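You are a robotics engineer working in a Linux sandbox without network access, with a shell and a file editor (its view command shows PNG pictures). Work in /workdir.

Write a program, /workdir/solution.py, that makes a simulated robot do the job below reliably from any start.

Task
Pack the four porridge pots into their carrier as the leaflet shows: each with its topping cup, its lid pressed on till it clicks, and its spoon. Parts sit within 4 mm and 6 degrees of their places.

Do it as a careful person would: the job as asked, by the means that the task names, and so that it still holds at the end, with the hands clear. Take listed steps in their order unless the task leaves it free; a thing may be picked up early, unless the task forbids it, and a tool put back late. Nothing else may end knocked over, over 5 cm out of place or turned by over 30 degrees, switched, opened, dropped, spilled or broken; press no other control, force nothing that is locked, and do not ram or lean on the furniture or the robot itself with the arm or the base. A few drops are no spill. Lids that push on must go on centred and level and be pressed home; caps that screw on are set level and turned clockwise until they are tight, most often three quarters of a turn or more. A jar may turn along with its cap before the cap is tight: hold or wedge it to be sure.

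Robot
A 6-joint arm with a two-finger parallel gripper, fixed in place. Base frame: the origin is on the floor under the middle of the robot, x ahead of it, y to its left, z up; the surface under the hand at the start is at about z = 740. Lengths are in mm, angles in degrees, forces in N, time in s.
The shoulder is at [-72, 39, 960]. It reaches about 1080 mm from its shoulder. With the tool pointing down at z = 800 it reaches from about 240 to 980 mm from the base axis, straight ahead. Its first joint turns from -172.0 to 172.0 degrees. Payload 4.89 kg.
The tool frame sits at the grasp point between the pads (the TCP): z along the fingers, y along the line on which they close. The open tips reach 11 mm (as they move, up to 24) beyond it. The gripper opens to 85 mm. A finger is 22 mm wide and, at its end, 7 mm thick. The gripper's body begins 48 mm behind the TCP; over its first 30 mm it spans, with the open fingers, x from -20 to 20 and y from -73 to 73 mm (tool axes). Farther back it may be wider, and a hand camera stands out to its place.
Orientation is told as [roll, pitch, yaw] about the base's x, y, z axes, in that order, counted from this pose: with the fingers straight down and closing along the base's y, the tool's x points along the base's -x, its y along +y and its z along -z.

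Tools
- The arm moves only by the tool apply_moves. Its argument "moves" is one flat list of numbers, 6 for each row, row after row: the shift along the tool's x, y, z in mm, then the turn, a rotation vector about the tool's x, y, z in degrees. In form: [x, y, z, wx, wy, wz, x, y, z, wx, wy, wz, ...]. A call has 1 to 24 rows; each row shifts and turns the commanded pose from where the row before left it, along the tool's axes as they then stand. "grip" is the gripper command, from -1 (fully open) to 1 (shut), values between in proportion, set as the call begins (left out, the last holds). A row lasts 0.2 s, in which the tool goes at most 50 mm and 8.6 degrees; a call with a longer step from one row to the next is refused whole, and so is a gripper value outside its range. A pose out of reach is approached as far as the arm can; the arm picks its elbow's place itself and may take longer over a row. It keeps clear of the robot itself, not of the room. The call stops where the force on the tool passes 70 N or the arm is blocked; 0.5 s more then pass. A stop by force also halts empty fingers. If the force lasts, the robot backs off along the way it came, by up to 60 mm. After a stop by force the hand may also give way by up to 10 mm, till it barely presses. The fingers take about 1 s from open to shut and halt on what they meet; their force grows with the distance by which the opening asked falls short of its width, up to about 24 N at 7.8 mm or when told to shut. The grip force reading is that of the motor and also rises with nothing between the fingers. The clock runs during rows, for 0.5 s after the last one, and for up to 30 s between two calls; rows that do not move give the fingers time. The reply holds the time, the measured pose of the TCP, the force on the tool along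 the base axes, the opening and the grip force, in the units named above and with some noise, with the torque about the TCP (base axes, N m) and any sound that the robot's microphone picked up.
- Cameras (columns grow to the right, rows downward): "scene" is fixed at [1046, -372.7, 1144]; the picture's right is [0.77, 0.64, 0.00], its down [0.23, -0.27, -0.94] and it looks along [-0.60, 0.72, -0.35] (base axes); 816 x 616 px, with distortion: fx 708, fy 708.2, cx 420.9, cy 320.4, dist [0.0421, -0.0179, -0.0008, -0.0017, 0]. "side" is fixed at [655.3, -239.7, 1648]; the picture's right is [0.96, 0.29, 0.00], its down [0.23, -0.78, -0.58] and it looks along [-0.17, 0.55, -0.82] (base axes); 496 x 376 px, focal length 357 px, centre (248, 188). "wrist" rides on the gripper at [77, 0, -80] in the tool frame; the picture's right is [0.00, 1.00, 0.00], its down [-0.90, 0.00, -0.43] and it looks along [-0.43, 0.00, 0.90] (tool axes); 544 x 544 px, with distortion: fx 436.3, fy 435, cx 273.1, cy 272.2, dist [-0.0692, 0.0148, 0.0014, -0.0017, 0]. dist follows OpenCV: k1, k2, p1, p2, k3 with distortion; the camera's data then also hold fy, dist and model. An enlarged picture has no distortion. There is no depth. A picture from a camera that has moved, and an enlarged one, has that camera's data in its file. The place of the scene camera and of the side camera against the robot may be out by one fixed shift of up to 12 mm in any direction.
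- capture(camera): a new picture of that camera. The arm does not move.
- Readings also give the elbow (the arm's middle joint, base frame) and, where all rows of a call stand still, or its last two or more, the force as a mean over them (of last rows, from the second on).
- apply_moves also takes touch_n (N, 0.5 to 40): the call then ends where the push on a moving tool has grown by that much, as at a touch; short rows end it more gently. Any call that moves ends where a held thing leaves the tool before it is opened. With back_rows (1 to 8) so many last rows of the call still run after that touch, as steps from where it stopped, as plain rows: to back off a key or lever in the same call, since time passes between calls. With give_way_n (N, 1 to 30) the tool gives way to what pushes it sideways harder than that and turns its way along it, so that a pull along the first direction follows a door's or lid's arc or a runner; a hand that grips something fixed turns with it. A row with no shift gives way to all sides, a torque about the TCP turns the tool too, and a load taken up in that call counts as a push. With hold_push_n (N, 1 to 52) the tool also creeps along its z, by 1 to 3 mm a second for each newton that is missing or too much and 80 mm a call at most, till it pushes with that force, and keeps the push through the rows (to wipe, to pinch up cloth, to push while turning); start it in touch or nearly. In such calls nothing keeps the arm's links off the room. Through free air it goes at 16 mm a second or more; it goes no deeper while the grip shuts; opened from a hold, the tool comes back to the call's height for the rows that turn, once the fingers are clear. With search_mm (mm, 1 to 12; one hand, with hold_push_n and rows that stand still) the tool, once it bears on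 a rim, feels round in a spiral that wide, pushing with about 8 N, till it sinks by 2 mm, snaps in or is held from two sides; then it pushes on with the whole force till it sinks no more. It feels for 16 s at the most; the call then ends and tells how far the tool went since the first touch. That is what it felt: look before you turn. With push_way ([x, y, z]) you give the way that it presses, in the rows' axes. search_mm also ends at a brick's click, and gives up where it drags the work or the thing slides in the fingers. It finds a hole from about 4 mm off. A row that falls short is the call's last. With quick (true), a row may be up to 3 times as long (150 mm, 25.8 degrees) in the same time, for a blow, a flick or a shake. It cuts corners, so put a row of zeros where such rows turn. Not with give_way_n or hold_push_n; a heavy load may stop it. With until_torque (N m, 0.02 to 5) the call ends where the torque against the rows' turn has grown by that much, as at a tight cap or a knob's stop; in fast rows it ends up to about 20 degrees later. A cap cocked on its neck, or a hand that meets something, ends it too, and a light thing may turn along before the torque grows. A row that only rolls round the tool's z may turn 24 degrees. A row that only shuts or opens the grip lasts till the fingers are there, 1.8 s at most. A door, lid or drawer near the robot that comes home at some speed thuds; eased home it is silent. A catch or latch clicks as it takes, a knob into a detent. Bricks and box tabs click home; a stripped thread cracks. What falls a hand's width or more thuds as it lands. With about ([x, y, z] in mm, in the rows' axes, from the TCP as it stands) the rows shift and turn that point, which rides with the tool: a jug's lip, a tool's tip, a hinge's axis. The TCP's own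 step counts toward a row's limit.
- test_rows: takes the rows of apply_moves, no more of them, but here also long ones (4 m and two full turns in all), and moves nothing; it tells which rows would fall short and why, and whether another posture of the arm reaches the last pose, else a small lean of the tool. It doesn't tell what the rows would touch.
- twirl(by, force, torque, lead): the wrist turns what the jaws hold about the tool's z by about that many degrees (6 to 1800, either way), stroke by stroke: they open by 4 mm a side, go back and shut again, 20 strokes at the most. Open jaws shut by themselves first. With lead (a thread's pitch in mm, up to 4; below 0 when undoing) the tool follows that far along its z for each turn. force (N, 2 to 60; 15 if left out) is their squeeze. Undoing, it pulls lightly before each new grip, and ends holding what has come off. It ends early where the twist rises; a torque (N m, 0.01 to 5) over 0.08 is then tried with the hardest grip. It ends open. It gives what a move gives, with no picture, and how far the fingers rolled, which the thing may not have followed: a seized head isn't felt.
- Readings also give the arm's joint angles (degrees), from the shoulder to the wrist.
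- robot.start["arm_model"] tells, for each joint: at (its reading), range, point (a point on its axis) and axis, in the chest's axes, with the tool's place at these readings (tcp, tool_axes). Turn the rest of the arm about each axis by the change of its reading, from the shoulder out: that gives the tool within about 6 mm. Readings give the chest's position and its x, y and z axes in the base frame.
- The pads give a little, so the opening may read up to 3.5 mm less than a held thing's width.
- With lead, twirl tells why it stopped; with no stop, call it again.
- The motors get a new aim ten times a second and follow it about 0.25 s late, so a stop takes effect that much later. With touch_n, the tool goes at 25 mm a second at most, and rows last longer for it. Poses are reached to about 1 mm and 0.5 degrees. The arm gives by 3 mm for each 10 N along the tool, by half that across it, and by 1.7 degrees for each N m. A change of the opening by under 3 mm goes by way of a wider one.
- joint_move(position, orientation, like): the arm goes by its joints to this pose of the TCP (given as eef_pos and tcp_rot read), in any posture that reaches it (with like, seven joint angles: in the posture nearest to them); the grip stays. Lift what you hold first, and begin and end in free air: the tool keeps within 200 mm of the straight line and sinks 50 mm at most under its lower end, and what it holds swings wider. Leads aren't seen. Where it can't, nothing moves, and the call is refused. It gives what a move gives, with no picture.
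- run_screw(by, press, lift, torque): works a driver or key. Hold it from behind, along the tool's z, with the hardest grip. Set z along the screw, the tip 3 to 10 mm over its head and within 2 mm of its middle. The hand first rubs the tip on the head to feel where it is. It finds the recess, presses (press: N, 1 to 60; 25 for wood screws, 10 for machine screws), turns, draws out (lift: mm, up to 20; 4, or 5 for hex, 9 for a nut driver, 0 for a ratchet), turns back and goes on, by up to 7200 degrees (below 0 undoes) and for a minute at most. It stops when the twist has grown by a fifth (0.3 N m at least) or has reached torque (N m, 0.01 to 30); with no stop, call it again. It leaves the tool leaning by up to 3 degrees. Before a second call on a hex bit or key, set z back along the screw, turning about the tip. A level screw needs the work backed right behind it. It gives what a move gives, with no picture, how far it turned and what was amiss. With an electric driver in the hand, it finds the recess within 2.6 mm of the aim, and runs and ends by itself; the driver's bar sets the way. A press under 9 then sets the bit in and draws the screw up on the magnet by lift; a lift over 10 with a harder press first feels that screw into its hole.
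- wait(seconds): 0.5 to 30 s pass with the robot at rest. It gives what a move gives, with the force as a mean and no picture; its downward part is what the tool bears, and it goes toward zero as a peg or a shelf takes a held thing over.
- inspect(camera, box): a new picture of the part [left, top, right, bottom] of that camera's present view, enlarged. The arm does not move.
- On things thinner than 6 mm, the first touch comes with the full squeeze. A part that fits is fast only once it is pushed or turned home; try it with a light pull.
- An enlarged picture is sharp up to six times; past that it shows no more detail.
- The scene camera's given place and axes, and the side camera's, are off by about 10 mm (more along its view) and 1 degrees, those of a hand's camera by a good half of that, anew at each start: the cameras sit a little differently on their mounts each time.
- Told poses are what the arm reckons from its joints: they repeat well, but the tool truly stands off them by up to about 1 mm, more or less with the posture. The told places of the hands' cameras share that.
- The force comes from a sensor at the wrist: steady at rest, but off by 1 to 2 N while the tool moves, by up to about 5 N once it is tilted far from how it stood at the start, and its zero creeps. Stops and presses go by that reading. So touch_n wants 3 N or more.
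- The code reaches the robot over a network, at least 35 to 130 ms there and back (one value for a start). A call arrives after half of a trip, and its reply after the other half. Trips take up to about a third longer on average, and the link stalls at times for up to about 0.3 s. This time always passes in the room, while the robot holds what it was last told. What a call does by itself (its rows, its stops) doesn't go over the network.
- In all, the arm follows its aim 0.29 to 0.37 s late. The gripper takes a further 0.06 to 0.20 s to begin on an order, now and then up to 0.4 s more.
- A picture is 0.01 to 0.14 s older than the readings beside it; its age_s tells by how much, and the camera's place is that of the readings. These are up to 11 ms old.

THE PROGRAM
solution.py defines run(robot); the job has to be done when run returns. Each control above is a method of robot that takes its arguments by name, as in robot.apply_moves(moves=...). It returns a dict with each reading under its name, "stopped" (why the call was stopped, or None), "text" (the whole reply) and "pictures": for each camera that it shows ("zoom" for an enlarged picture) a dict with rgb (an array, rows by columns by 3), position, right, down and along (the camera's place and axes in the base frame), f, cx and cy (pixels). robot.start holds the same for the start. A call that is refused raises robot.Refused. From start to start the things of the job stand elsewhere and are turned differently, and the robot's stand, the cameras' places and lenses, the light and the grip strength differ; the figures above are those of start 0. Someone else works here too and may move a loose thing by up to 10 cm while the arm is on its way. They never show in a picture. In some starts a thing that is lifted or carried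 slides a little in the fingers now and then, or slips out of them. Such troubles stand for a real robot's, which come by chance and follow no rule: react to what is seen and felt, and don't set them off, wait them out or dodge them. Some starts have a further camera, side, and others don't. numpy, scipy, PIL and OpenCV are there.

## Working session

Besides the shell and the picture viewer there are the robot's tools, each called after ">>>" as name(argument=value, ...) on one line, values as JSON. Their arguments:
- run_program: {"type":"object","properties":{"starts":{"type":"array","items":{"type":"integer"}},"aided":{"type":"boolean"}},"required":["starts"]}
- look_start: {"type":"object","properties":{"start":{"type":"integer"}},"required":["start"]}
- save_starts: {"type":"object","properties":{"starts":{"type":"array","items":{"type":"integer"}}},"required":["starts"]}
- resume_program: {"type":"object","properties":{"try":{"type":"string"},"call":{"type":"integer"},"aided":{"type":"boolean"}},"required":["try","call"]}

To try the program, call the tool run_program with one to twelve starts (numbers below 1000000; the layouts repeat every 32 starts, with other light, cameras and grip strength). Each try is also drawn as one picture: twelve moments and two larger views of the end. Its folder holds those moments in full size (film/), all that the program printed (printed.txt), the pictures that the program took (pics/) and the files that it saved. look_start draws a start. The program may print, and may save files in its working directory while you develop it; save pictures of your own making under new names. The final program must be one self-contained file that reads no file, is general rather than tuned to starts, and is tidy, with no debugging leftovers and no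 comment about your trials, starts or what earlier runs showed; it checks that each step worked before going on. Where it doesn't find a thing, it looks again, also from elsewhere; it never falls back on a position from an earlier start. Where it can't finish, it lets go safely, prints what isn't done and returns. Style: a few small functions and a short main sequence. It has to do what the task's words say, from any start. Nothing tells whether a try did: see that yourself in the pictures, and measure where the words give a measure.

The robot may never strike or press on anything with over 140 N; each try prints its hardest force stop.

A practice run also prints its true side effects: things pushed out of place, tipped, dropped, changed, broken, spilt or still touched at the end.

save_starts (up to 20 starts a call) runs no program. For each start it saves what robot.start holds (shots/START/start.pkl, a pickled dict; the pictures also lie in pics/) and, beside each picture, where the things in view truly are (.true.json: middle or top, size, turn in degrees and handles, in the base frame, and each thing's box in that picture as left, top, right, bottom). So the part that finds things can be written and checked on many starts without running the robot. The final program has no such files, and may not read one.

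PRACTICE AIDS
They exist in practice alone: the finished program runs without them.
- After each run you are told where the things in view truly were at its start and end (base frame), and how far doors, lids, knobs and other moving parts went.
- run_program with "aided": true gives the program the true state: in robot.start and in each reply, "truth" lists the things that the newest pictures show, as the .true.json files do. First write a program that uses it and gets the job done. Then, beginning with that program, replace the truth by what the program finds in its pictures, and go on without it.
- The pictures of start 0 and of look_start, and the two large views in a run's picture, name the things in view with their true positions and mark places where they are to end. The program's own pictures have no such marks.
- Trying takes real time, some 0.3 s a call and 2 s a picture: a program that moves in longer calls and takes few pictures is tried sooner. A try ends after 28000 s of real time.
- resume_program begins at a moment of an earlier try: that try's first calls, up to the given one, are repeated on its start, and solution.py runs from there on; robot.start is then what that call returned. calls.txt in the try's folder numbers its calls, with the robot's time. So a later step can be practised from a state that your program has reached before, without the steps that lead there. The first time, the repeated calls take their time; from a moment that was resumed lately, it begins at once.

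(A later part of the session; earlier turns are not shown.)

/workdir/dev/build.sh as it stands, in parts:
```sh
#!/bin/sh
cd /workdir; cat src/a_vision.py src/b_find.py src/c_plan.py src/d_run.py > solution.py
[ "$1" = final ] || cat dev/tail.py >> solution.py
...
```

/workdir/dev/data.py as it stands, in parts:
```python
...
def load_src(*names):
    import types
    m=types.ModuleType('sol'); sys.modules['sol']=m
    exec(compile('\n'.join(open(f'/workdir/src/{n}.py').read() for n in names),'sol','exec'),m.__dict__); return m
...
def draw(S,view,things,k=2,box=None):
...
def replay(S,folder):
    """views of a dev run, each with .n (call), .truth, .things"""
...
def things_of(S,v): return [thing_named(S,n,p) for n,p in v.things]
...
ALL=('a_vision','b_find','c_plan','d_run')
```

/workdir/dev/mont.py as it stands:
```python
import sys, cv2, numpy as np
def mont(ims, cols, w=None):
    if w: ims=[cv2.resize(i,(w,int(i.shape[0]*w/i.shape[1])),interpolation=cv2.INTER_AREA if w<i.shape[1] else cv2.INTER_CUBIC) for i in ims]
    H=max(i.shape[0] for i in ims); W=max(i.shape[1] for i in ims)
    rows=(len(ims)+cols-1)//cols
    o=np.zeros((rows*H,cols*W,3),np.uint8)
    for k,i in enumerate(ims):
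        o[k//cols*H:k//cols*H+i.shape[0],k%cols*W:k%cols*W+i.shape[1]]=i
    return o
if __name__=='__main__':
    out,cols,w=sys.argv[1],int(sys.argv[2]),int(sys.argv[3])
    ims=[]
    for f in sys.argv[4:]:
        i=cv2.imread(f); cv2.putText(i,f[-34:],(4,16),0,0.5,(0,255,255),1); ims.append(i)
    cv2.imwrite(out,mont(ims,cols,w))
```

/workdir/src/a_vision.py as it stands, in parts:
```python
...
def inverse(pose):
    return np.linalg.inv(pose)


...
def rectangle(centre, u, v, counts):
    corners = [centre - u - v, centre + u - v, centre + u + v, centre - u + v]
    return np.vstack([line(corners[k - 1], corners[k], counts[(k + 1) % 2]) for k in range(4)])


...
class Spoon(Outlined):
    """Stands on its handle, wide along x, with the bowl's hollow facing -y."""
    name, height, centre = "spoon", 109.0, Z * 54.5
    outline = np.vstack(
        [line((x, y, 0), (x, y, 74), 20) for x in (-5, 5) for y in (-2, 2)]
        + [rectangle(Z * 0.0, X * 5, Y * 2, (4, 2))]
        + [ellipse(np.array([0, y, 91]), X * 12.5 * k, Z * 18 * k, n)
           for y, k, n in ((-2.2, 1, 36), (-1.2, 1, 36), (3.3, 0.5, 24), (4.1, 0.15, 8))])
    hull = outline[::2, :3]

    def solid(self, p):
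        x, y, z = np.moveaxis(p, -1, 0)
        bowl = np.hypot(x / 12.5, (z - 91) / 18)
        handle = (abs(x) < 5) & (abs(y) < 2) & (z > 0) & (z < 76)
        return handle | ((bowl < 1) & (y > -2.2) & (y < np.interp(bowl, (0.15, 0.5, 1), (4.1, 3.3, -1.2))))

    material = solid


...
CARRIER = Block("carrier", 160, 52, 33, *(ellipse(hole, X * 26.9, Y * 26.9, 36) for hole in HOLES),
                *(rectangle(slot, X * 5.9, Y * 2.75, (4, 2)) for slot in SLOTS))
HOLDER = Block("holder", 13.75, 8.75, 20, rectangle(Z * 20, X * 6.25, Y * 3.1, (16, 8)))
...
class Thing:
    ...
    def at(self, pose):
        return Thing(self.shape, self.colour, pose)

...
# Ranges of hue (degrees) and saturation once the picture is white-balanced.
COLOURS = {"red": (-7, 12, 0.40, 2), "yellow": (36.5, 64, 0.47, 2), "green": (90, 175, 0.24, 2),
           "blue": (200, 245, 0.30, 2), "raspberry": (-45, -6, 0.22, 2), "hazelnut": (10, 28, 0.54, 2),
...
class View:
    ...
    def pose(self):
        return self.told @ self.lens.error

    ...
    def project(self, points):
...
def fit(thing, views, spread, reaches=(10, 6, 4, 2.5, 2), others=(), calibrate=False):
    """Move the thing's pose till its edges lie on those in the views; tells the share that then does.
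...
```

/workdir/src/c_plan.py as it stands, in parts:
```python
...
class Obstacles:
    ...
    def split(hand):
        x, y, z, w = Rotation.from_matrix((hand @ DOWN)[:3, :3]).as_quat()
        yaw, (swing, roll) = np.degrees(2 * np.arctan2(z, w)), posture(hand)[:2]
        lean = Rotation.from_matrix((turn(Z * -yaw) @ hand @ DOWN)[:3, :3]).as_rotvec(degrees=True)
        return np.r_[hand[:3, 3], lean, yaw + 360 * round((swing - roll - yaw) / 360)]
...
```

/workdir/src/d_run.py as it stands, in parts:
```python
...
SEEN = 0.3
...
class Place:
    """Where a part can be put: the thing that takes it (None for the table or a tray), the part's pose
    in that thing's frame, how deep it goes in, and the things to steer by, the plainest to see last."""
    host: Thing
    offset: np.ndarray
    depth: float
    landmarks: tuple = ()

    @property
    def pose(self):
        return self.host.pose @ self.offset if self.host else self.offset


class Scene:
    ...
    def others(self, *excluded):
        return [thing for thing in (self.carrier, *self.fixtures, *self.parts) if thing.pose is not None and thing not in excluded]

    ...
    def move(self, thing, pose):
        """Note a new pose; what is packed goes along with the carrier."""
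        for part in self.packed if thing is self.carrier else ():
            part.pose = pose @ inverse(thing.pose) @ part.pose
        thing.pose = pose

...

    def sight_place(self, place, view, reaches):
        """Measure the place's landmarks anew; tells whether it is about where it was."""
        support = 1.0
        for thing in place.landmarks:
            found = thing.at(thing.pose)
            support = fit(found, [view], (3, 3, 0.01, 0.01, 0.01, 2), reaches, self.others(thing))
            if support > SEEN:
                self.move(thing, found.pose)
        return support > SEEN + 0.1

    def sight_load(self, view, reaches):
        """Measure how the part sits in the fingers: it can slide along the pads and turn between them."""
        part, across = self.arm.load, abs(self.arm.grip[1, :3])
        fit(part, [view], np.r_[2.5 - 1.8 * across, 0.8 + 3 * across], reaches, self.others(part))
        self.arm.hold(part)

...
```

```bash
cd /workdir && python3 - <<'E'
s=open('src/d_run.py').read()
a=s.index("    def sight_place(self"); b=s.index("    def sight_load(self")
s=s[:a]+'''    def sight_place(self, place, view, reaches):
        """Measure the place's landmarks anew; tells whether it is about where it was."""
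        seen = not place.landmarks
        for thing in place.landmarks:
            found = thing.at(thing.pose)
            if fit(found, [view], (3, 3, 0.01, 0.01, 0.01, 2), reaches, self.others(thing)) > SEEN + 0.1:
                seen = True
                self.move(thing, found.pose)
        return seen

'''+s[b:]
s=s.replace(", and the things to steer by, the plainest to see last.",", and the things to steer by.")
open('src/d_run.py','w').write(s)
E
grep -n -m12 -A7 "fit green lid 1" runs/018_start6/log.txt | cut -c1-140 | sed -n 1,60p
```

```text
480:379|    fit green lid 1 0.76 by [ 0.1  0.2 -0.2] 0.2 ERR [ 0.5  0.2 -0.2] tilt 1/0
481-379| examine green lid 1.3 cpu 0.1
482-380|    mv {'touch_n': 5} [662.1, 252.6, 778.9] F [-0.2, 0.5, 0.3] w 72.2
483-381|    fit green lid 5 0.79 by [ 0.  -0.1 -0.8] 1.0 ERR [ 0.5 -0.2 -0.5] tilt 0/0
484:381|    fit green lid 1 0.70 by [-0.  -0.2  0. ] 0.2 ERR [ 0.5 -0.4 -0.5] tilt 0/0
485-381| examine green lid 1.1 cpu 0.1
486-382|    mv {'touch_n': 5} [660.6, 253.0, 778.9] F [0.1, 0.4, 0.2] w 72.2
487-383|    mv {'grip': 1.0} [660.6, 253.0, 779.0] F [0.2, -0.1, 0.2] w 58.8
488:386|    fit green lid 1 0.75 by [ 0.5 -0.3 -0.3] 0.1 ERR [ 0.8  0.1 -0.5] tilt 0/1
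489-386|    fit None carrier 1 0.69 by [-0.2  0.  -0. ] 0.0 ERR [ 0.4 -0.5  0.5] tilt 0/0
490-386|    fit green pot 1 0.57 by [-0.4 -0.3  0. ] 0.0 ERR [ 0.2 -0.2 -0.7] tilt 0/0
491-386|    fit raspberry cup 1 0.80 by [-0.2 -0.4  0. ] 0.0 ERR [-0.1  0.6 -0.3] tilt 0/0
492-388|    mv {'touch_n': 5} [497.8, 556.6, 884.8] F [-0.4, 0.5, -0.2] w 58.8
493:389|    fit green lid 1 0.72 by [ 0.   0.3 -0.2] 0.5 ERR [ 0.3  0.1 -0.9] tilt 1/0
494-389|    fit None carrier 1 0.65 by [ 0.3  0.1 -0. ] 0.0 ERR [ 0.6 -0.4  0.5] tilt 0/0
495-389|    fit green pot 1 0.64 by [ 0.4  0.  -0. ] 0.0 ERR [ 0.8 -0.1 -0.7] tilt 0/0
496-389|    fit raspberry cup 1 0.09 by [ 0.1 -0.  -0. ] 0.0 ERR [ 0.3  0.7 -0.3] tilt 0/0
497-389| lower False off [ 0.7  0.3 24.7] cpu 0.1
498-391| search_carrier [463.9 573.3 756.5] cpu 0.3
499:393|    fit green lid 1 0.75 by [-0.   0.1  0.4] 0.4 ERR [ 0.6  0.2 -0.8] tilt 0/1
500-393|    fit None carrier 1 0.70 by [-0.4  0.4  0. ] 0.0 ERR [ 0.5 -0.3  0.5] tilt 0/0
501-393|    fit green pot 1 0.55 by [-0.3  0.   0. ] 0.0 ERR [ 0.4  0.1 -0.7] tilt 0/0
502-393|    fit raspberry cup 1 0.81 by [ 0.  0. -0.] 0.0 ERR [ 0.1  0.8 -0.3] tilt 0/0
503-395|    mv {'touch_n': 5} [497.5, 556.5, 885.6] F [-0.3, 0.1, 0.0] w 58.8
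504:396|    fit green lid 1 0.69 by [-0.1  0.1 -0.3] 0.3 ERR [-0.1  0.1 -1. ] tilt 1/1
505-396|    fit None carrier 1 0.65 by [ 0.   0.1 -0. ] 0.0 ERR [ 0.5 -0.3  0.5] tilt 0/0
506-396|    fit green pot 1 0.62 by [ 0.2 -0.  -0. ] 0.0 ERR [ 0.6  0.1 -0.7] tilt 0/0
507-396|    fit raspberry cup 1 0.20 by [ 0.  0. -0.] 0.0 ERR [ 0.1  0.9 -0.3] tilt 0/0
508-396| lower False off [ 0.8  0.6 25.5] cpu 0.1
509-398| search_carrier [463.8 573.3 756.5] cpu 0.4
510:400|    fit green lid 1 0.76 by [ 0.  -0.2  0.2] 0.4 ERR [0.5 0.2 0.1] tilt 0/1
511-400|    fit None carrier 1 0.69 by [-0.4  0.4  0. ] 0.0 ERR [ 0.4 -0.3  0.5] tilt 0/0
512-400|    fit green pot 1 0.56 by [-0.3  0.   0. ] 0.0 ERR [ 0.2  0.1 -0.7] tilt 0/0
513-400|    fit raspberry cup 1 0.80 by [-0.  0.  0.] 0.0 ERR [-0.1  0.9 -0.3] tilt 0/0
514-402|    mv {'touch_n': 5} [498.0, 556.5, 884.6] F [-0.4, 0.3, 0.2] w 58.8
515:403|    fit green lid 1 0.69 by [-0.4  0.1 -0. ] 0.4 ERR [-0.   0.1 -0.9] tilt 1/1
516-403|    fit None carrier 1 0.65 by [-0.2 -0.  -0. ] 0.1 ERR [ 0.2 -0.3  0.5] tilt 0/0
517-403|    fit green pot 1 0.63 by [ 0.4  0.  -0. ] 0.0 ERR [ 0.4  0.  -0.7] tilt 0/0
518-403|    fit raspberry cup 1 0.09 by [ 0.1 -0.  -0. ] 0.0 ERR [-0.1  0.8 -0.3] tilt 0/0
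519-403| lower False off [ 0.5  0.5 24.7] cpu 0.1
520-405| search_carrier [463.9 573.5 756.5] cpu 0.3
521-405| SETBACK the green lid didn't go in
522-405| Setback: the green lid didn't go in.
523:407|    fit green lid 1 0.73 by [ 0.7  0.2 -0.3] 0.3 ERR [ 0.4  0.2 -0.6] tilt 1/1
524-409|    mv {'touch_n': 5} [660.3, 252.7, 807.6] F [0.3, 0.1, -0.1] w 58.8
525:410|    fit green lid 1 0.72 by [-0.   0.2 -0. ] 0.1 ERR [ 0.8  0.  -0.2] tilt 1/1
526-411|    mv {'touch_n': 5} [660.2, 252.7, 802.8] F [0.1, 0.2, 0.3] w 58.8
527-412|    mv {'touch_n': 4} [659.5, 252.4, 779.5] F [0.4, 0.0, 0.8] w 58.8
528-413| lower True off [-0.3  0.4 -0.5] cpu 0.1
529-414|    mv {'grip': -0.64} [659.5, 252.5, 779.4] F [0.0, 0.4, 0.6] w 69.9
530-421| spot green lid [659.8 249.4 759.2] tilt 1 ERR [ 0.8 -0.6 -0.8] tilt 1/0 cpu 0.1
531-421| plan green lid lean 12 w 58 slant 12/12 roll -65/-80 stretch 573/631 to pot tilt 0 cpu 0.3
532-423|    fit green lid 4 0.79 by [-0.   0.2  0.2] 0.3 ERR [ 0.8 -0.4 -0.6] tilt 1/0
533:423|    fit green lid 1 0.75 by [ 0.   0.1 -0. ] 0.1 ERR [ 0.9 -0.2 -0.6] tilt 1/0
534-423| examine green lid 1.0 cpu 0.1
535-424|    mv {'touch_n': 5} [660.6, 253.1, 779.8] F [0.5, 0.5, 0.4] w 72.2
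536-425|    fit green lid 5 0.79 by [-0.1  0.1 -0.2] 0.4 ERR [ 0.7 -0.4 -0.2] tilt 1/0
537:425|    fit green lid 1 0.68 by [-0.   0.2 -0.1] 0.2 ERR [ 0.7 -0.2 -0.3] tilt 1/0
538-425| examine green lid 0.4 cpu 0.1
539-426|    mv {'grip': 1.0} [660.5, 253.3, 779.9] F [0.6, -0.2, 0.7] w 58.8
```

```bash
cd /workdir && grep -E "SETBACK|search_carrier|spot .*lid|stopped" runs/018_start14/log.txt | cut -c1-150 | head -40; echo; grep -E "SETBACK|search_carrier|plan .*lid|spot .*lid|stopped" runs/018_start12/log.txt | cut -c1-150 | head -50
```

```text
29| spot red lid [714.5 128.6 754.9] tilt 10 ERR [ 0.5  1.6 -0.1] tilt 10/11 cpu 0.3
29| spot yellow lid [630.1 239.8 759.5] tilt 1 ERR [ 0.1  1.8 -0.5] tilt 1/0 cpu 0.2
29| spot green lid [456.5 310.6 750. ] tilt 1 ERR [-0.5  0.6 -0. ] tilt 1/0 cpu 0.2
29| spot blue lid [803.5 334.5 760.2] tilt 1 ERR [173.5  96.5   0.2] tilt 1/0 cpu 0.2
209| search_carrier [487.8 532.5 756.5] cpu 1.4
227| search_carrier [487.9 532.7 756.5] cpu 1.4
245| search_carrier [487.8 532.7 756.5] cpu 1.8
245| SETBACK the yellow lid didn't go in
262| spot yellow lid [631.2 239.3 759. ] tilt 1 ERR [ 0.2  1.3 -1. ] tilt 1/0 cpu 0.1
285| SETBACK the carrier wasn't found
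301| spot yellow lid [631.  239.1 759.1] tilt 1 ERR [-0.   1.1 -0.9] tilt 1/0 cpu 0.1
324| search_carrier [487.9 532.6 756.5] cpu 1.2
375| SETBACK the carrier wasn't found
391| spot blue lid [803.7 334.5 759.3] tilt 1 ERR [ 235.7 -109.5  -81.7] tilt 1/0 cpu 0.1
415| SETBACK the carrier wasn't found
431| spot blue lid [803.6 334.8 759.3] tilt 1 ERR [ 235.6 -109.2  -81.7] tilt 1/0 cpu 0.1
454| SETBACK the carrier wasn't found
470| spot blue lid [803.6 334.6 759.1] tilt 1 ERR [ 235.6 -109.4  -81.9] tilt 1/0 cpu 0.1
494| SETBACK the carrier wasn't found
527| search_carrier [487.9 532.6 756.5] cpu 1.3
544| search_carrier [487.8 532.6 756.5] cpu 1.1
561| SETBACK the carrier wasn't found
577| spot blue lid [802.9 333.4 759.5] tilt 1 ERR [ 234.9 -110.6  -81.5] tilt 1/0 cpu 0.1
600| SETBACK the carrier wasn't found
616| spot blue lid [802.7 333.9 759.3] tilt 1 ERR [ 234.7 -110.1  -81.7] tilt 1/0 cpu 0.1
639| search_carrier [488.  532.6 756.5] cpu 1.4
656| search_carrier [487.9 532.6 756.5] cpu 1.3
673| search_carrier [487.9 532.6 756.5] cpu 1.1
673| SETBACK the blue lid didn't go in
674|    mv {} [803.0, 358.6, 818.7] F [-1.2, -0.4, -0.9] w 0.0 stopped in row 18: the held thing left the tool; the commanded pose is now the measured
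675| SETBACK the blue lid slipped out of the fingers
681| spot blue lid [785.3 384.7 755.4] tilt 13 ERR [217.3 -59.3 -85.6] tilt 13/0 cpu 0.1
705| SETBACK the carrier wasn't found

29| spot red lid [616.4 273.9 749.6] tilt 0 ERR [ 0.4 -1.1 -0.4] tilt 0/0 cpu 0.2
29| spot yellow lid [827.9 512.1 749.8] tilt 1 ERR [ 0.9 -0.9 -0.2] tilt 1/0 cpu 0.2
29| spot green lid [774.2 102.  749.4] tilt 1 ERR [ 0.2 -1.  -0.6] tilt 1/0 cpu 0.3
29| spot blue lid [858.9 316.8 759.7] tilt 0 ERR [  31.9 -196.2    9.7] tilt 0/0 cpu 0.3
50| SETBACK the carrier wasn't found
60| SETBACK there is no free way
60| SETBACK there is no free way
60| SETBACK there is no free way
101| SETBACK the carrier wasn't found
111| SETBACK there is no free way
111| SETBACK there is no free way
111| SETBACK there is no free way
290| plan red lid lean 12 w 58 slant 12/12 roll -39/-66 stretch 457/762 to pot tilt 0 cpu 0.2
306| SETBACK the yellow lid can't be reached
308| SETBACK there is no free way
308| SETBACK there is no free way
308| spot yellow lid [826.  511.  754.5] tilt 1 ERR [-1.  -2.   4.5] tilt 1/0 cpu 0.0
308| plan yellow lid lean 12 w 58 slant 12/12 roll -67/-4 stretch 786/660 to pot tilt 0 cpu 0.2
310| SETBACK the yellow lid can't be reached
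312| SETBACK there is no free way
312| SETBACK there is no free way
312| spot yellow lid [825.9 510.8 754.4] tilt 1 ERR [-1.1 -2.2  4.4] tilt 1/0 cpu 0.0
312| plan yellow lid lean 12 w 58 slant 12/12 roll -67/-4 stretch 786/660 to pot tilt 0 cpu 0.2
314| SETBACK the yellow lid can't be reached
316| SETBACK there is no free way
316| SETBACK there is no free way
316| spot yellow lid [826.4 511.1 754.5] tilt 1 ERR [-0.6 -1.9  4.5] tilt 1/0 cpu 0.0
316| plan yellow lid lean 12 w 58 slant 12/12 roll -67/-4 stretch 786/660 to pot tilt 0 cpu 0.2
318| SETBACK the yellow lid can't be reached
318| plan green lid lean 0 w 58 slant 1/0 roll -43/-55 stretch 608/638 to pot tilt 0 cpu 0.3
335| plan blue lid lean 0 w 58 slant 0/0 roll -57/-57 stretch 751/562 to pot tilt 0 cpu 0.3
352| search_carrier [650.2 497.9 756.5] cpu 0.7
363| search_carrier [650.2 498.1 756.5] cpu 1.7
374| search_carrier [650.4 497.7 756.5] cpu 0.7
374| SETBACK the blue lid didn't go in
390| spot blue lid [859.6 316.9 759.6] tilt 1 ERR [  32.6 -196.1    9.6] tilt 1/0 cpu 0.1
390| plan blue lid lean 0 w 58 slant 1/0 roll -78/-57 stretch 749/562 to pot tilt 0 cpu 0.2
407| search_carrier [650.3 498.  756.5] cpu 0.7
418| SETBACK the yellow lid can't be reached
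420| SETBACK there is no free way
420| SETBACK there is no free way
420| spot yellow lid [826.1 510.9 754.5] tilt 1 ERR [-0.9 -2.1  4.5] tilt 1/0 cpu 0.0
420| plan yellow lid lean 12 w 58 slant 12/12 roll -67/-4 stretch 786/660 to pot tilt 0 cpu 0.2
422| SETBACK the yellow lid can't be reached
424| SETBACK there is no free way
424| SETBACK there is no free way
424| spot yellow lid [826.2 511.  754.7] tilt 1 ERR [-0.8 -2.   4.7] tilt 1/0 cpu 0.0
424| plan yellow lid lean 12 w 58 slant 12/12 roll -67/-4 stretch 786/660 to pot tilt 0 cpu 0.2
426| SETBACK the yellow lid can't be reached
428| SETBACK there is no free way
```

```bash
cd /workdir && n=$(grep -m1 "green spoon slipped" runs/018_start4/log.txt | cut -d'|' -f1); awk -F'|' -v n=$n '$1>=n-6 && $1<=n+75' runs/018_start4/log.txt | cut -c1-170 | head -90; grep -B6 -A3 -m1 "blue pot slipped" runs/018_start4/log.txt | cut -c1-170
```

```text
848|    fit green spoon 1 0.74 by [ 0.2  0.7 -0.4] 1.4 ERR [-1.1  1.   0.9] tilt 1/1
848|    fit None holder 1 0.00 by [0. 0. 0.] 0.0 
850| search_carrier [497.2 468.2 756.5] cpu 0.4
852|    fit green spoon 1 0.77 by [-0.3  0.4 -1.4] 2.1 ERR [-1.8 -0.   0.6] tilt 2/1
852|    fit None holder 1 0.00 by [0. 0. 0.] 0.0 
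853|    mv {} [255.8, 508.8, 972.9] F [-0.8, -1.2, 1.1] w 0.0 heard: thud stopped in row 6: the held thing left the tool; the commanded pose is now the measured one
854| SETBACK the green spoon slipped out of the fingers
854| Setback: the green spoon slipped out of the fingers.
854| plan green spoon lean 0 w 6 slant 7/0 roll 98/76 stretch 559/507 to carrier tilt 0 cpu 0.2
856|    fit green spoon 1 0.07 by [-0.4 -0.5  0.1] 1.0 ERR [-120.9    1.3  139.8] tilt 7/0
856|    fit green spoon 1 0.07 by [-0.  0. -0.] 0.0 ERR [-120.9    1.3  139.8] tilt 7/0
856| examine green spoon inf cpu 0.0
862| spot green spoon [406.7 625.1 750.8] tilt 99 ERR [-2.3  0.1 -0.2] tilt 99/98 cpu 4.4
862| SETBACK the green spoon can't be reached
862| Setback: the green spoon can't be reached.
868| spot green spoon [406.9 625.4 749.6] tilt 101 ERR [-2.1  0.4 -1.4] tilt 101/98 cpu 2.4
868| SETBACK the green spoon can't be reached
868| Setback: the green spoon can't be reached.
874| spot green spoon [406.9 625.3 749.8] tilt 101 ERR [-2.1  0.3 -1.2] tilt 101/98 cpu 2.5
874| SETBACK the green spoon can't be reached
874| Setback: the green spoon can't be reached.
880| spot green spoon [407.2 625.4 749.7] tilt 101 ERR [-1.8  0.4 -1.3] tilt 101/98 cpu 2.6
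880| SETBACK the green spoon can't be reached
880| Setback: the green spoon can't be reached.
882| Not done: the blue pot isn't packed.
882| Not done: the banana cup isn't packed.
882| Not done: the yellow lid isn't packed.
882| Not done: the blue lid isn't packed.
882| Not done: the yellow spoon isn't packed.
882| Not done: the green spoon isn't packed.
882| Not done: the blue spoon isn't packed.
882| END packed 9 cpu 98
86|    fit blue pot 1 0.77 by [-0.  -0.2  0.2] 0.0 ERR [-1.7 -0.1  0.9] tilt 0/0
86| examine blue pot 0.1 cpu 0.2
87|    mv {'touch_n': 5} [347.2, 482.1, 821.0] F [0.4, 0.4, 0.1] w 72.1
88|    mv {'grip': 1.0} [347.3, 482.2, 821.2] F [-0.3, 0.2, 0.3] w 57.2
90|    mv {} [434.8, 459.2, 946.7] F [-1.7, 0.7, 1.3] w 0.0 heard: thud stopped in row 9: the held thing left the tool; the commanded pose is now the measured one
91|    mv {'seconds': 1.0} [430.8, 460.4, 944.7] F [-0.1, -0.1, 0.3] w 0.0 heard: thud, thud
91| SETBACK the blue pot slipped out of the fingers
91| Setback: the blue pot slipped out of the fingers.
97| spot blue pot False cpu 0.1
117| spot blue pot False cpu 0.3
```

```bash
cd /workdir && ls runs/018_start4/ | tr '\n' ' ' | cut -c1-600; n=$(grep -m1 "plan green spoon" runs/018_start4/log.txt | cut -d'|' -f1); awk -F'|' -v n=$n '$1>=n && $1<=n+32' runs/018_start4/log.txt | cut -c1-150 | head -40; python3 dev/mont.py view/a.png 3 540 runs/018_start4/o086.jpg runs/018_start4/o093.jpg runs/018_start4/o095.jpg runs/018_start4/o848.jpg runs/018_start4/o858.jpg runs/018_start4/o860.jpg
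```

```text
calls.txt film film.png ground.png log.txt looks.pkl o002.jpg o004.jpg o006.jpg o009.jpg o011.jpg o013.jpg o015.jpg o017.jpg o019.jpg o021.jpg o023.jpg o025.jpg o027.jpg o029.jpg o032.jpg o034.jpg o038.jpg o041.jpg o047.jpg o049.jpg o051.jpg o055.jpg o058.jpg o064.jpg o066.jpg o068.jpg o073.jpg o076.jpg o082.jpg o084.jpg o086.jpg o093.jpg o095.jpg o097.jpg o099.jpg o101.jpg o103.jpg o105.jpg o107.jpg o109.jpg o111.jpg o113.jpg o115.jpg o117.jpg o119.jpg o121.jpg o123.jpg o125.jpg o127.jpg o129.jpg o131.jpg o133.jpg o135.jpg o137.jpg o139.jpg o141.jpg o143.jpg o145.jpg o147.jpg o149.jpg o151.jp
636|    fit None carrier 1 0.65 by [-0.2  0.  -0. ] 0.0 ERR [-2.2  0.9  0.5] tilt 0/0
636|    fit red lid 1 0.65 by [-0.1  0.  -0. ] 0.0 ERR [-1.3  0.2  0. ] tilt 0/0
636|    fit red spoon 1 0.67 by [-0.6 -0.4  0. ] 0.6 ERR [-3.2  0.3  0.5] tilt 0/0
636| confirm red spoon True off [-0.4 -0.5  0. ] tilt 0.2 cpu 0.1
636| plan green spoon lean 0 w 6 slant 0/0 roll -132/-104 stretch 440/507 to carrier tilt 0 cpu 0.2
638|    fit green spoon 4 0.69 by [-0.1  0.2 -0. ] 0.8 ERR [-1.3  0.5  0.5] tilt 0/0
638|    fit green spoon 1 0.58 by [-0.  -0.1  0.1] 0.5 ERR [-1.4  0.4  0.5] tilt 0/0
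638| examine green spoon 0.4 cpu 0.1
639|    mv {'touch_n': 5} [571.9, 159.9, 855.6] F [0.1, -0.1, -0.3] w 28.1
640|    fit green spoon 5 0.70 by [-0.1  0.  -0. ] 0.8 ERR [-1.5  0.5  0.5] tilt 0/0
640|    fit green spoon 1 0.69 by [ 0.3 -0.2 -0.2] 0.4 ERR [-1.2  0.3  0.3] tilt 1/0
640| examine green spoon 0.4 cpu 0.1
641|    mv {'grip': 1.0} [571.9, 159.9, 855.6] F [0.6, -0.1, 0.2] w 6.5
644|    fit green spoon 1 0.51 by [-0.8  0.1  0.2] 0.9 ERR [-2.7  1.   0.5] tilt 1/0
644|    fit None carrier 1 0.72 by [0.2 0.2 0. ] 0.1 ERR [-1.9  1.1  0.5] tilt 0/0
644|    fit green lid 1 0.71 by [ 0.1 -0.1 -0. ] 0.0 ERR [-1.1  0.9 -0. ] tilt 1/0
646|    mv {'touch_n': 5} [497.9, 415.6, 884.0] F [0.0, 0.4, 0.2] w 6.5
647|    fit green spoon 1 0.52 by [-0.1  0.5  0.3] 0.4 ERR [-3.1  0.7  0.5] tilt 1/1
647|    fit None carrier 1 0.66 by [ 0.2 -0.2  0. ] 0.0 ERR [-1.8  0.9  0.5] tilt 0/0
647|    fit green lid 1 0.47 by [-0.   0.1  0. ] 0.0 ERR [-0.9  0.7 -0. ] tilt 1/0
648|    mv {'touch_n': 5} [498.3, 414.0, 881.5] F [0.4, 0.5, 0.5] w 6.5
649|    mv {'touch_n': 7} [498.6, 414.3, 878.5] F [-0.4, 0.1, 1.1] w 6.5
652|    fit green spoon 1 0.54 by [-0.5  0.4  0.5] 0.2 ERR [-3.6  1.6  1.6] tilt 0/2
652|    fit None carrier 1 0.68 by [-0.2  0.   0. ] 0.0 ERR [-1.9  1.   0.5] tilt 0/0
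652|    fit green lid 1 0.50 by [0. 0. 0.] 0.0 ERR [-1.   0.8 -0. ] tilt 1/0
653|    mv {'touch_n': 5} [499.1, 414.7, 880.8] F [0.1, 0.4, -0.2] w 6.5
654|    mv {'touch_n': 7} [499.4, 415.0, 878.5] F [0.0, 0.2, 1.5] w 6.5
657|    fit green spoon 1 0.51 by [-0.5  0.2  0.3] 0.4 ERR [-3.9  2.4  1.5] tilt 0/2
657|    fit None carrier 1 0.69 by [0.1 0.2 0. ] 0.1 ERR [-1.8  1.1  0.5] tilt 0/0
657|    fit green lid 1 0.47 by [-0.1 -0.1 -0. ] 0.0 ERR [-1.1  0.8 -0. ] tilt 1/0
658|    mv {'touch_n': 5} [500.2, 413.5, 880.5] F [0.3, 0.5, 0.6] w 6.5
659|    mv {'touch_n': 7} [500.5, 413.7, 878.7] F [0.3, -0.1, 0.6] w 6.5
662|    fit green spoon 1 0.52 by [ 0.2 -0.  -0.1] 0.9 ERR [-3.1  1.4  1.3] tilt 1/2
662|    fit None carrier 1 0.67 by [ 0.1 -0.3  0. ] 0.1 ERR [-1.8  0.9  0.5] tilt 0/0
662|    fit green lid 1 0.50 by [0.1 0.  0. ] 0.0 ERR [-0.9  0.7 -0. ] tilt 1/0
663|    mv {'touch_n': 5} [497.3, 415.4, 880.4] F [0.1, 0.6, 0.2] w 6.5
664|    mv {'touch_n': 7} [497.3, 416.1, 878.2] F [0.2, -0.2, 0.5] w 6.5
667|    fit green spoon 1 0.54 by [-0.6  0.9  0.7] 0.9 ERR [-3.9  3.   1.9] tilt 1/3
667|    fit None carrier 1 0.68 by [ 0.2  0.1 -0. ] 0.1 ERR [-1.6  1.   0.5] tilt 0/0
667|    fit green lid 1 0.49 by [-0.1 -0.1 -0. ] 0.0 ERR [-0.9  0.6 -0. ] tilt 1/0
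```

View /workdir/view/a.png

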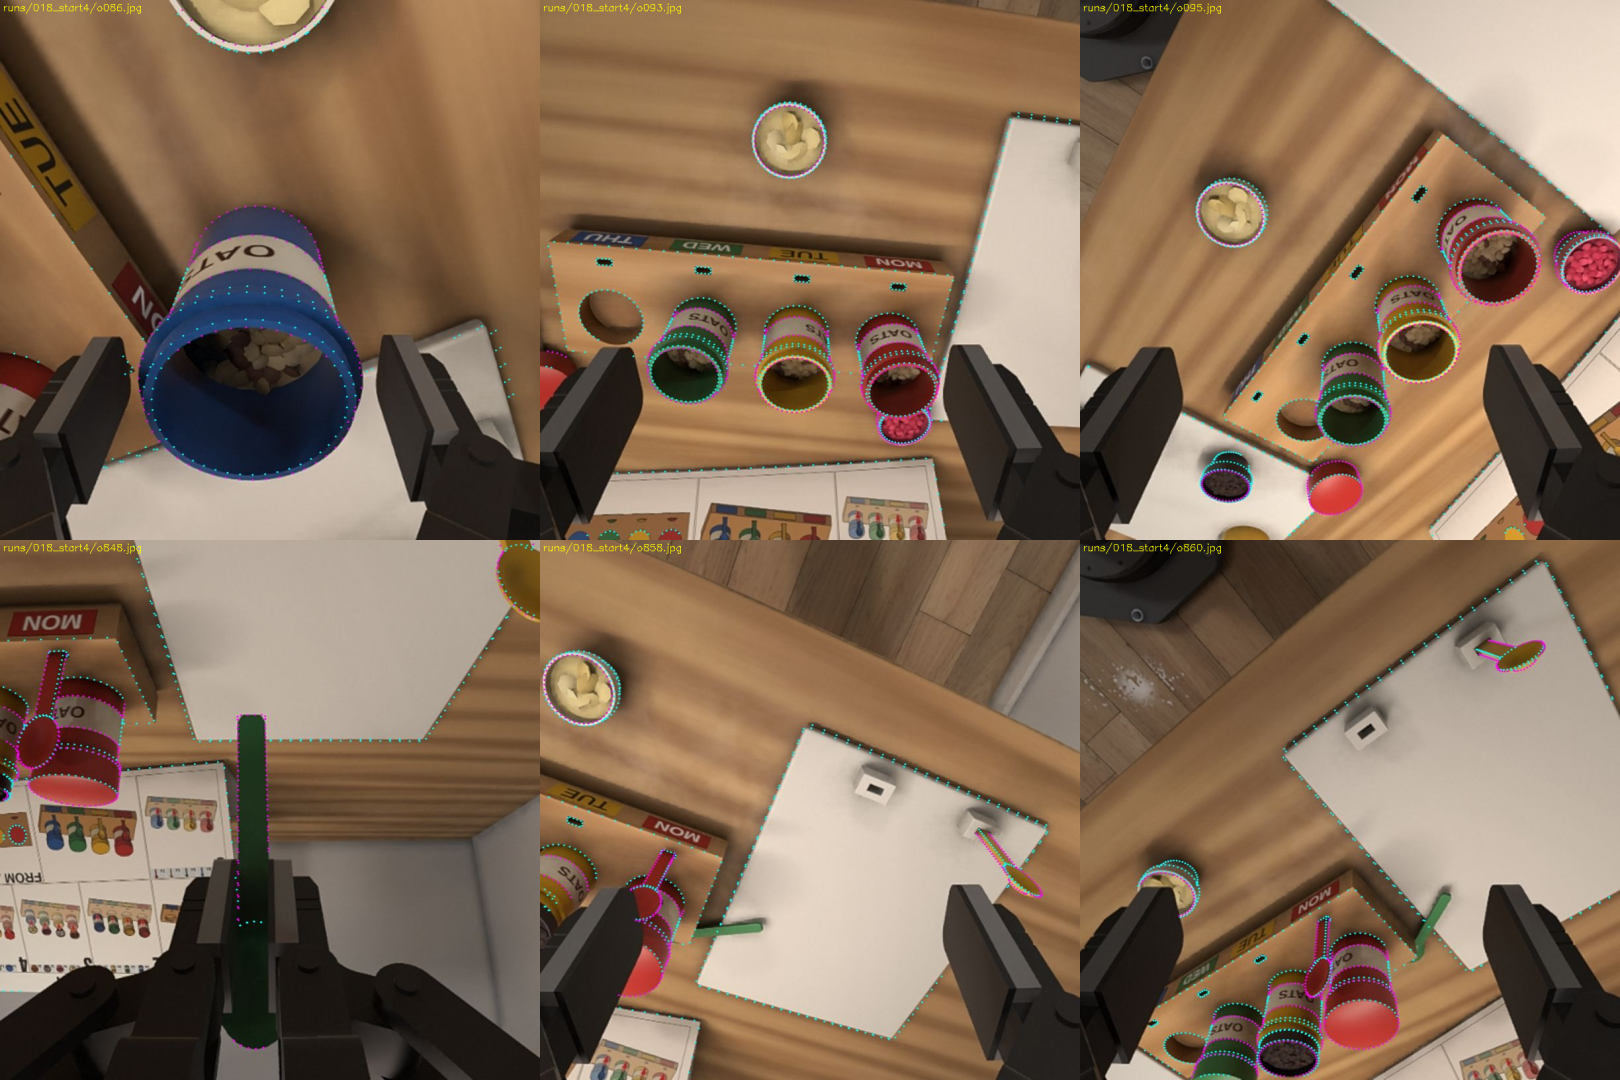

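```bash
cd /workdir/dev && cat > t16.py <<'E'
from data import *
S=load_src(*ALL); np.set_printoptions(suppress=True,precision=1,linewidth=200)
ns,get=replay(S,'/workdir/runs/018_start4')
out=[]
for n,m in ((647,652),(652,657),(630,636)):
    n=max(k for k in ns if k<=n); v=get(n); T=things_of(S,v)
    im=draw(S,v,[],4)[150*4:400*4,190*4:360*4]; im2=draw(S,v,T,4)[150*4:400*4,190*4:360*4]
    out.append(im2)
cv2.imwrite('../view/a.png',np.hstack(out)[::1,::1])
E
python3 t16.py; awk -F'|' '$1>=622 && $1<=636' ../runs/018_start4/log.txt | cut -c1-150
```

```text
622|    mv {'touch_n': 5} [211.1, 534.8, 855.1] F [-0.3, 0.8, 1.0] w 28.1
623|    fit red spoon 5 0.77 by [0.  0.1 0. ] 0.4 ERR [-2.6  0.   0.5] tilt 0/0
623|    fit red spoon 1 0.79 by [ 0.2 -0.  -0.1] 0.2 ERR [-2.4  0.   0.4] tilt 1/0
623| examine red spoon 0.3 cpu 0.1
624|    mv {'grip': 1.0} [211.1, 534.8, 855.0] F [-0.5, 0.7, 0.5] w 6.5
627|    fit red spoon 1 0.78 by [-0.7  0.2  0.3] 0.6 ERR [-3.4  1.1  1.1] tilt 0/0
627|    fit None carrier 1 0.64 by [-0.1 -0.3 -0. ] 0.0 ERR [-2.2  0.8  0.5] tilt 0/0
627|    fit red lid 1 0.80 by [-0.   0.1 -0. ] 0.0 ERR [-1.3  0.3  0. ] tilt 0/0
629|    mv {'touch_n': 5} [389.1, 523.4, 884.7] F [0.3, 0.4, 0.4] w 6.5
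630|    fit red spoon 1 0.60 by [ 0.2 -0.2 -0.3] 1.7 ERR [-1.8  0.7  0.3] tilt 2/0
630|    fit None carrier 1 0.64 by [0.2 0.  0. ] 0.0 ERR [-1.9  0.9  0.5] tilt 0/0
630|    fit red lid 1 0.53 by [ 0.1 -0.2  0. ] 0.0 ERR [-1.   0.2  0. ] tilt 0/0
631|    mv {'touch_n': 5} [388.2, 525.1, 881.4] F [0.0, 0.3, 0.1] w 6.5
632|    mv {'touch_n': 7} [387.7, 525.1, 853.9] F [-0.3, 1.4, 1.3] w 6.5
633| lower True off [-0.9 -0.5 -0. ] cpu 0.1
634|    mv {'grip': 0.68} [387.6, 525.1, 853.9] F [-0.1, 0.5, 0.9] w 14.0
636|    fit None carrier 1 0.65 by [-0.2  0.  -0. ] 0.0 ERR [-2.2  0.9  0.5] tilt 0/0
636|    fit red lid 1 0.65 by [-0.1  0.  -0. ] 0.0 ERR [-1.3  0.2  0. ] tilt 0/0
636|    fit red spoon 1 0.67 by [-0.6 -0.4  0. ] 0.6 ERR [-3.2  0.3  0.5] tilt 0/0
636| confirm red spoon True off [-0.4 -0.5  0. ] tilt 0.2 cpu 0.1
636| plan green spoon lean 0 w 6 slant 0/0 roll -132/-104 stretch 440/507 to carrier tilt 0 cpu 0.2
```

View /workdir/view/a.png

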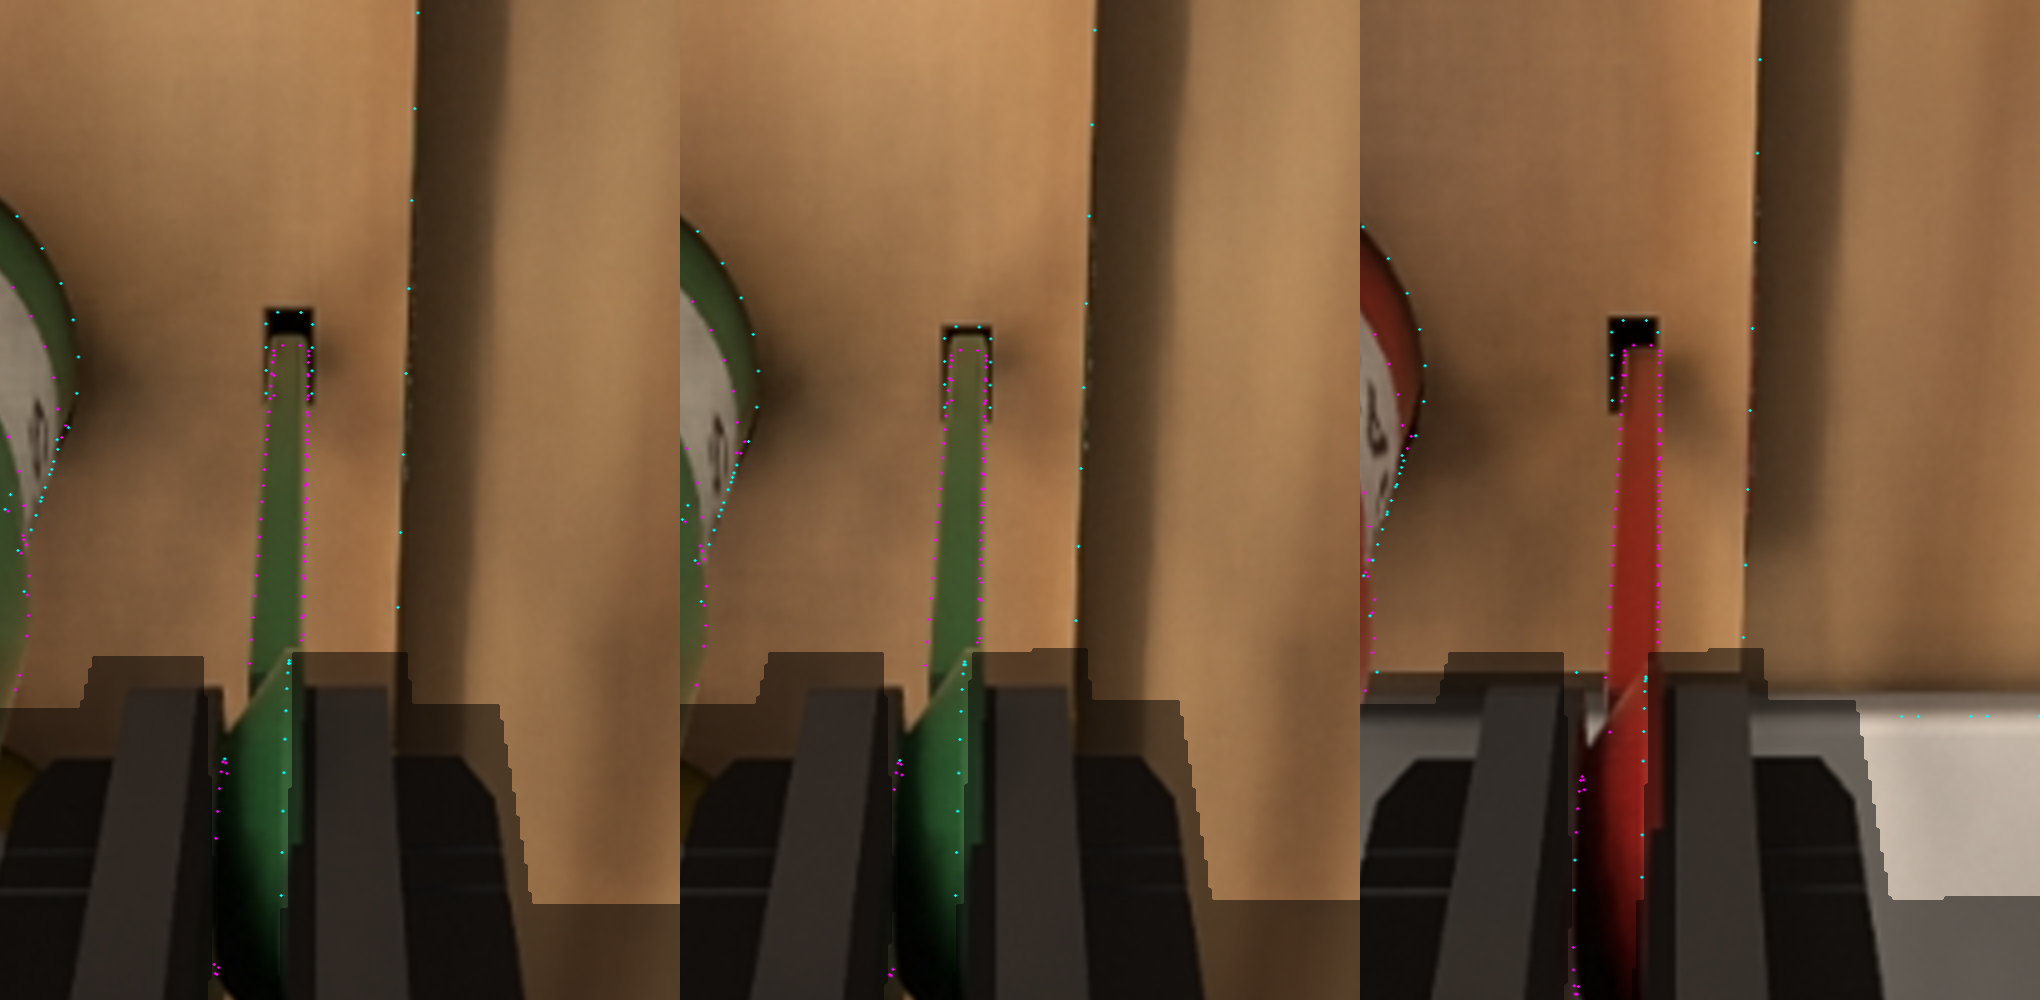

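```bash
cd /workdir/dev && cat >> data.py <<'E'
def lowerings(folder,kind):
    """(call, part name) of the looks just before a part was lowered"""
    import re
    L=open(folder+'/log.txt').read().split('\n'); out=[]
    for i,l in enumerate(L):
        m=re.match(r'(\d+)\|    fit (\w+ %s) 1 '%kind,l)
        if m and 'fit None carrier' in L[i+1] and 'fit None' not in L[i-1] and "'touch_n': 5" in L[i-1]: out.append((int(m[1]),m[2]))
    return out
E
cat > t16.py <<'E'
from data import *
S=load_src(*ALL); np.set_printoptions(suppress=True,precision=1,linewidth=200)
tiles=[]
for f in sorted(glob.glob('/workdir/runs/01[78]_start*')):
    ns,get=replay(S,f); seen={}
    for n,name in lowerings(f,'spoon'):
        seen[name]=seen.get(name,0)+1
        if seen[name]>(4 if f.endswith('start4') else 1): continue
        v=get(n); T=things_of(S,v); part=[t for t in T if str(t)==name][0]; others=[t for t in T if t is not part]
        across=abs((S.inverse(v.hand)@part.pose)[1,:3]); b=part.pose.copy()
        q=S.fit(part,[v],np.r_[2.5-1.8*across,0.8+3*across],S.NARROW,others)
        c=T[0]; S.fit(c,[v],(3,3,.01,.01,.01,2),S.NARROW,T[1:])
        u,w=v.project(part.pose[:3,3]).astype(int); k=6
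        im=draw(S,v,[part,c],k)[(w-28)*k:(w+14)*k,(u-14)*k:(u+14)*k].copy()
        cv2.putText(im,'%s %d %.2f'%(f.split('_')[1][5:],n,q),(2,12),0,.45,(255,255,255)); cv2.putText(im,'%.1f'%((S.inverse(v.hand)@part.pose)[0,3]-(S.inverse(v.hand)@b)[0,3]),(2,30),0,.45,(255,255,255)); tiles.append(im)
while len(tiles)%10: tiles.append(tiles[0]*0)
cv2.imwrite('../view/a.png',np.vstack([np.hstack(tiles[i:i+10]) for i in range(0,len(tiles),10)]))
E
cd .. && python3 - <<'E'
s=open('src/a_vision.py').read()
s=s.replace("rectangle(Z * 0.0, X * 5, Y * 2, (4, 2))","rectangle(Z * 0.0, X * 5, Y * 2, (10, 12))")
s=s.replace("rectangle(slot, X * 5.9, Y * 2.75, (4, 2))","rectangle(slot, X * 5.9, Y * 2.75, (6, 4))")
s=s.replace('"green": (90, 175, 0.24, 2)','"green": (72, 175, 0.24, 2)')
open('src/a_vision.py','w').write(s)
E
cd dev && python3 t16.py
```

```text
(no output)
```

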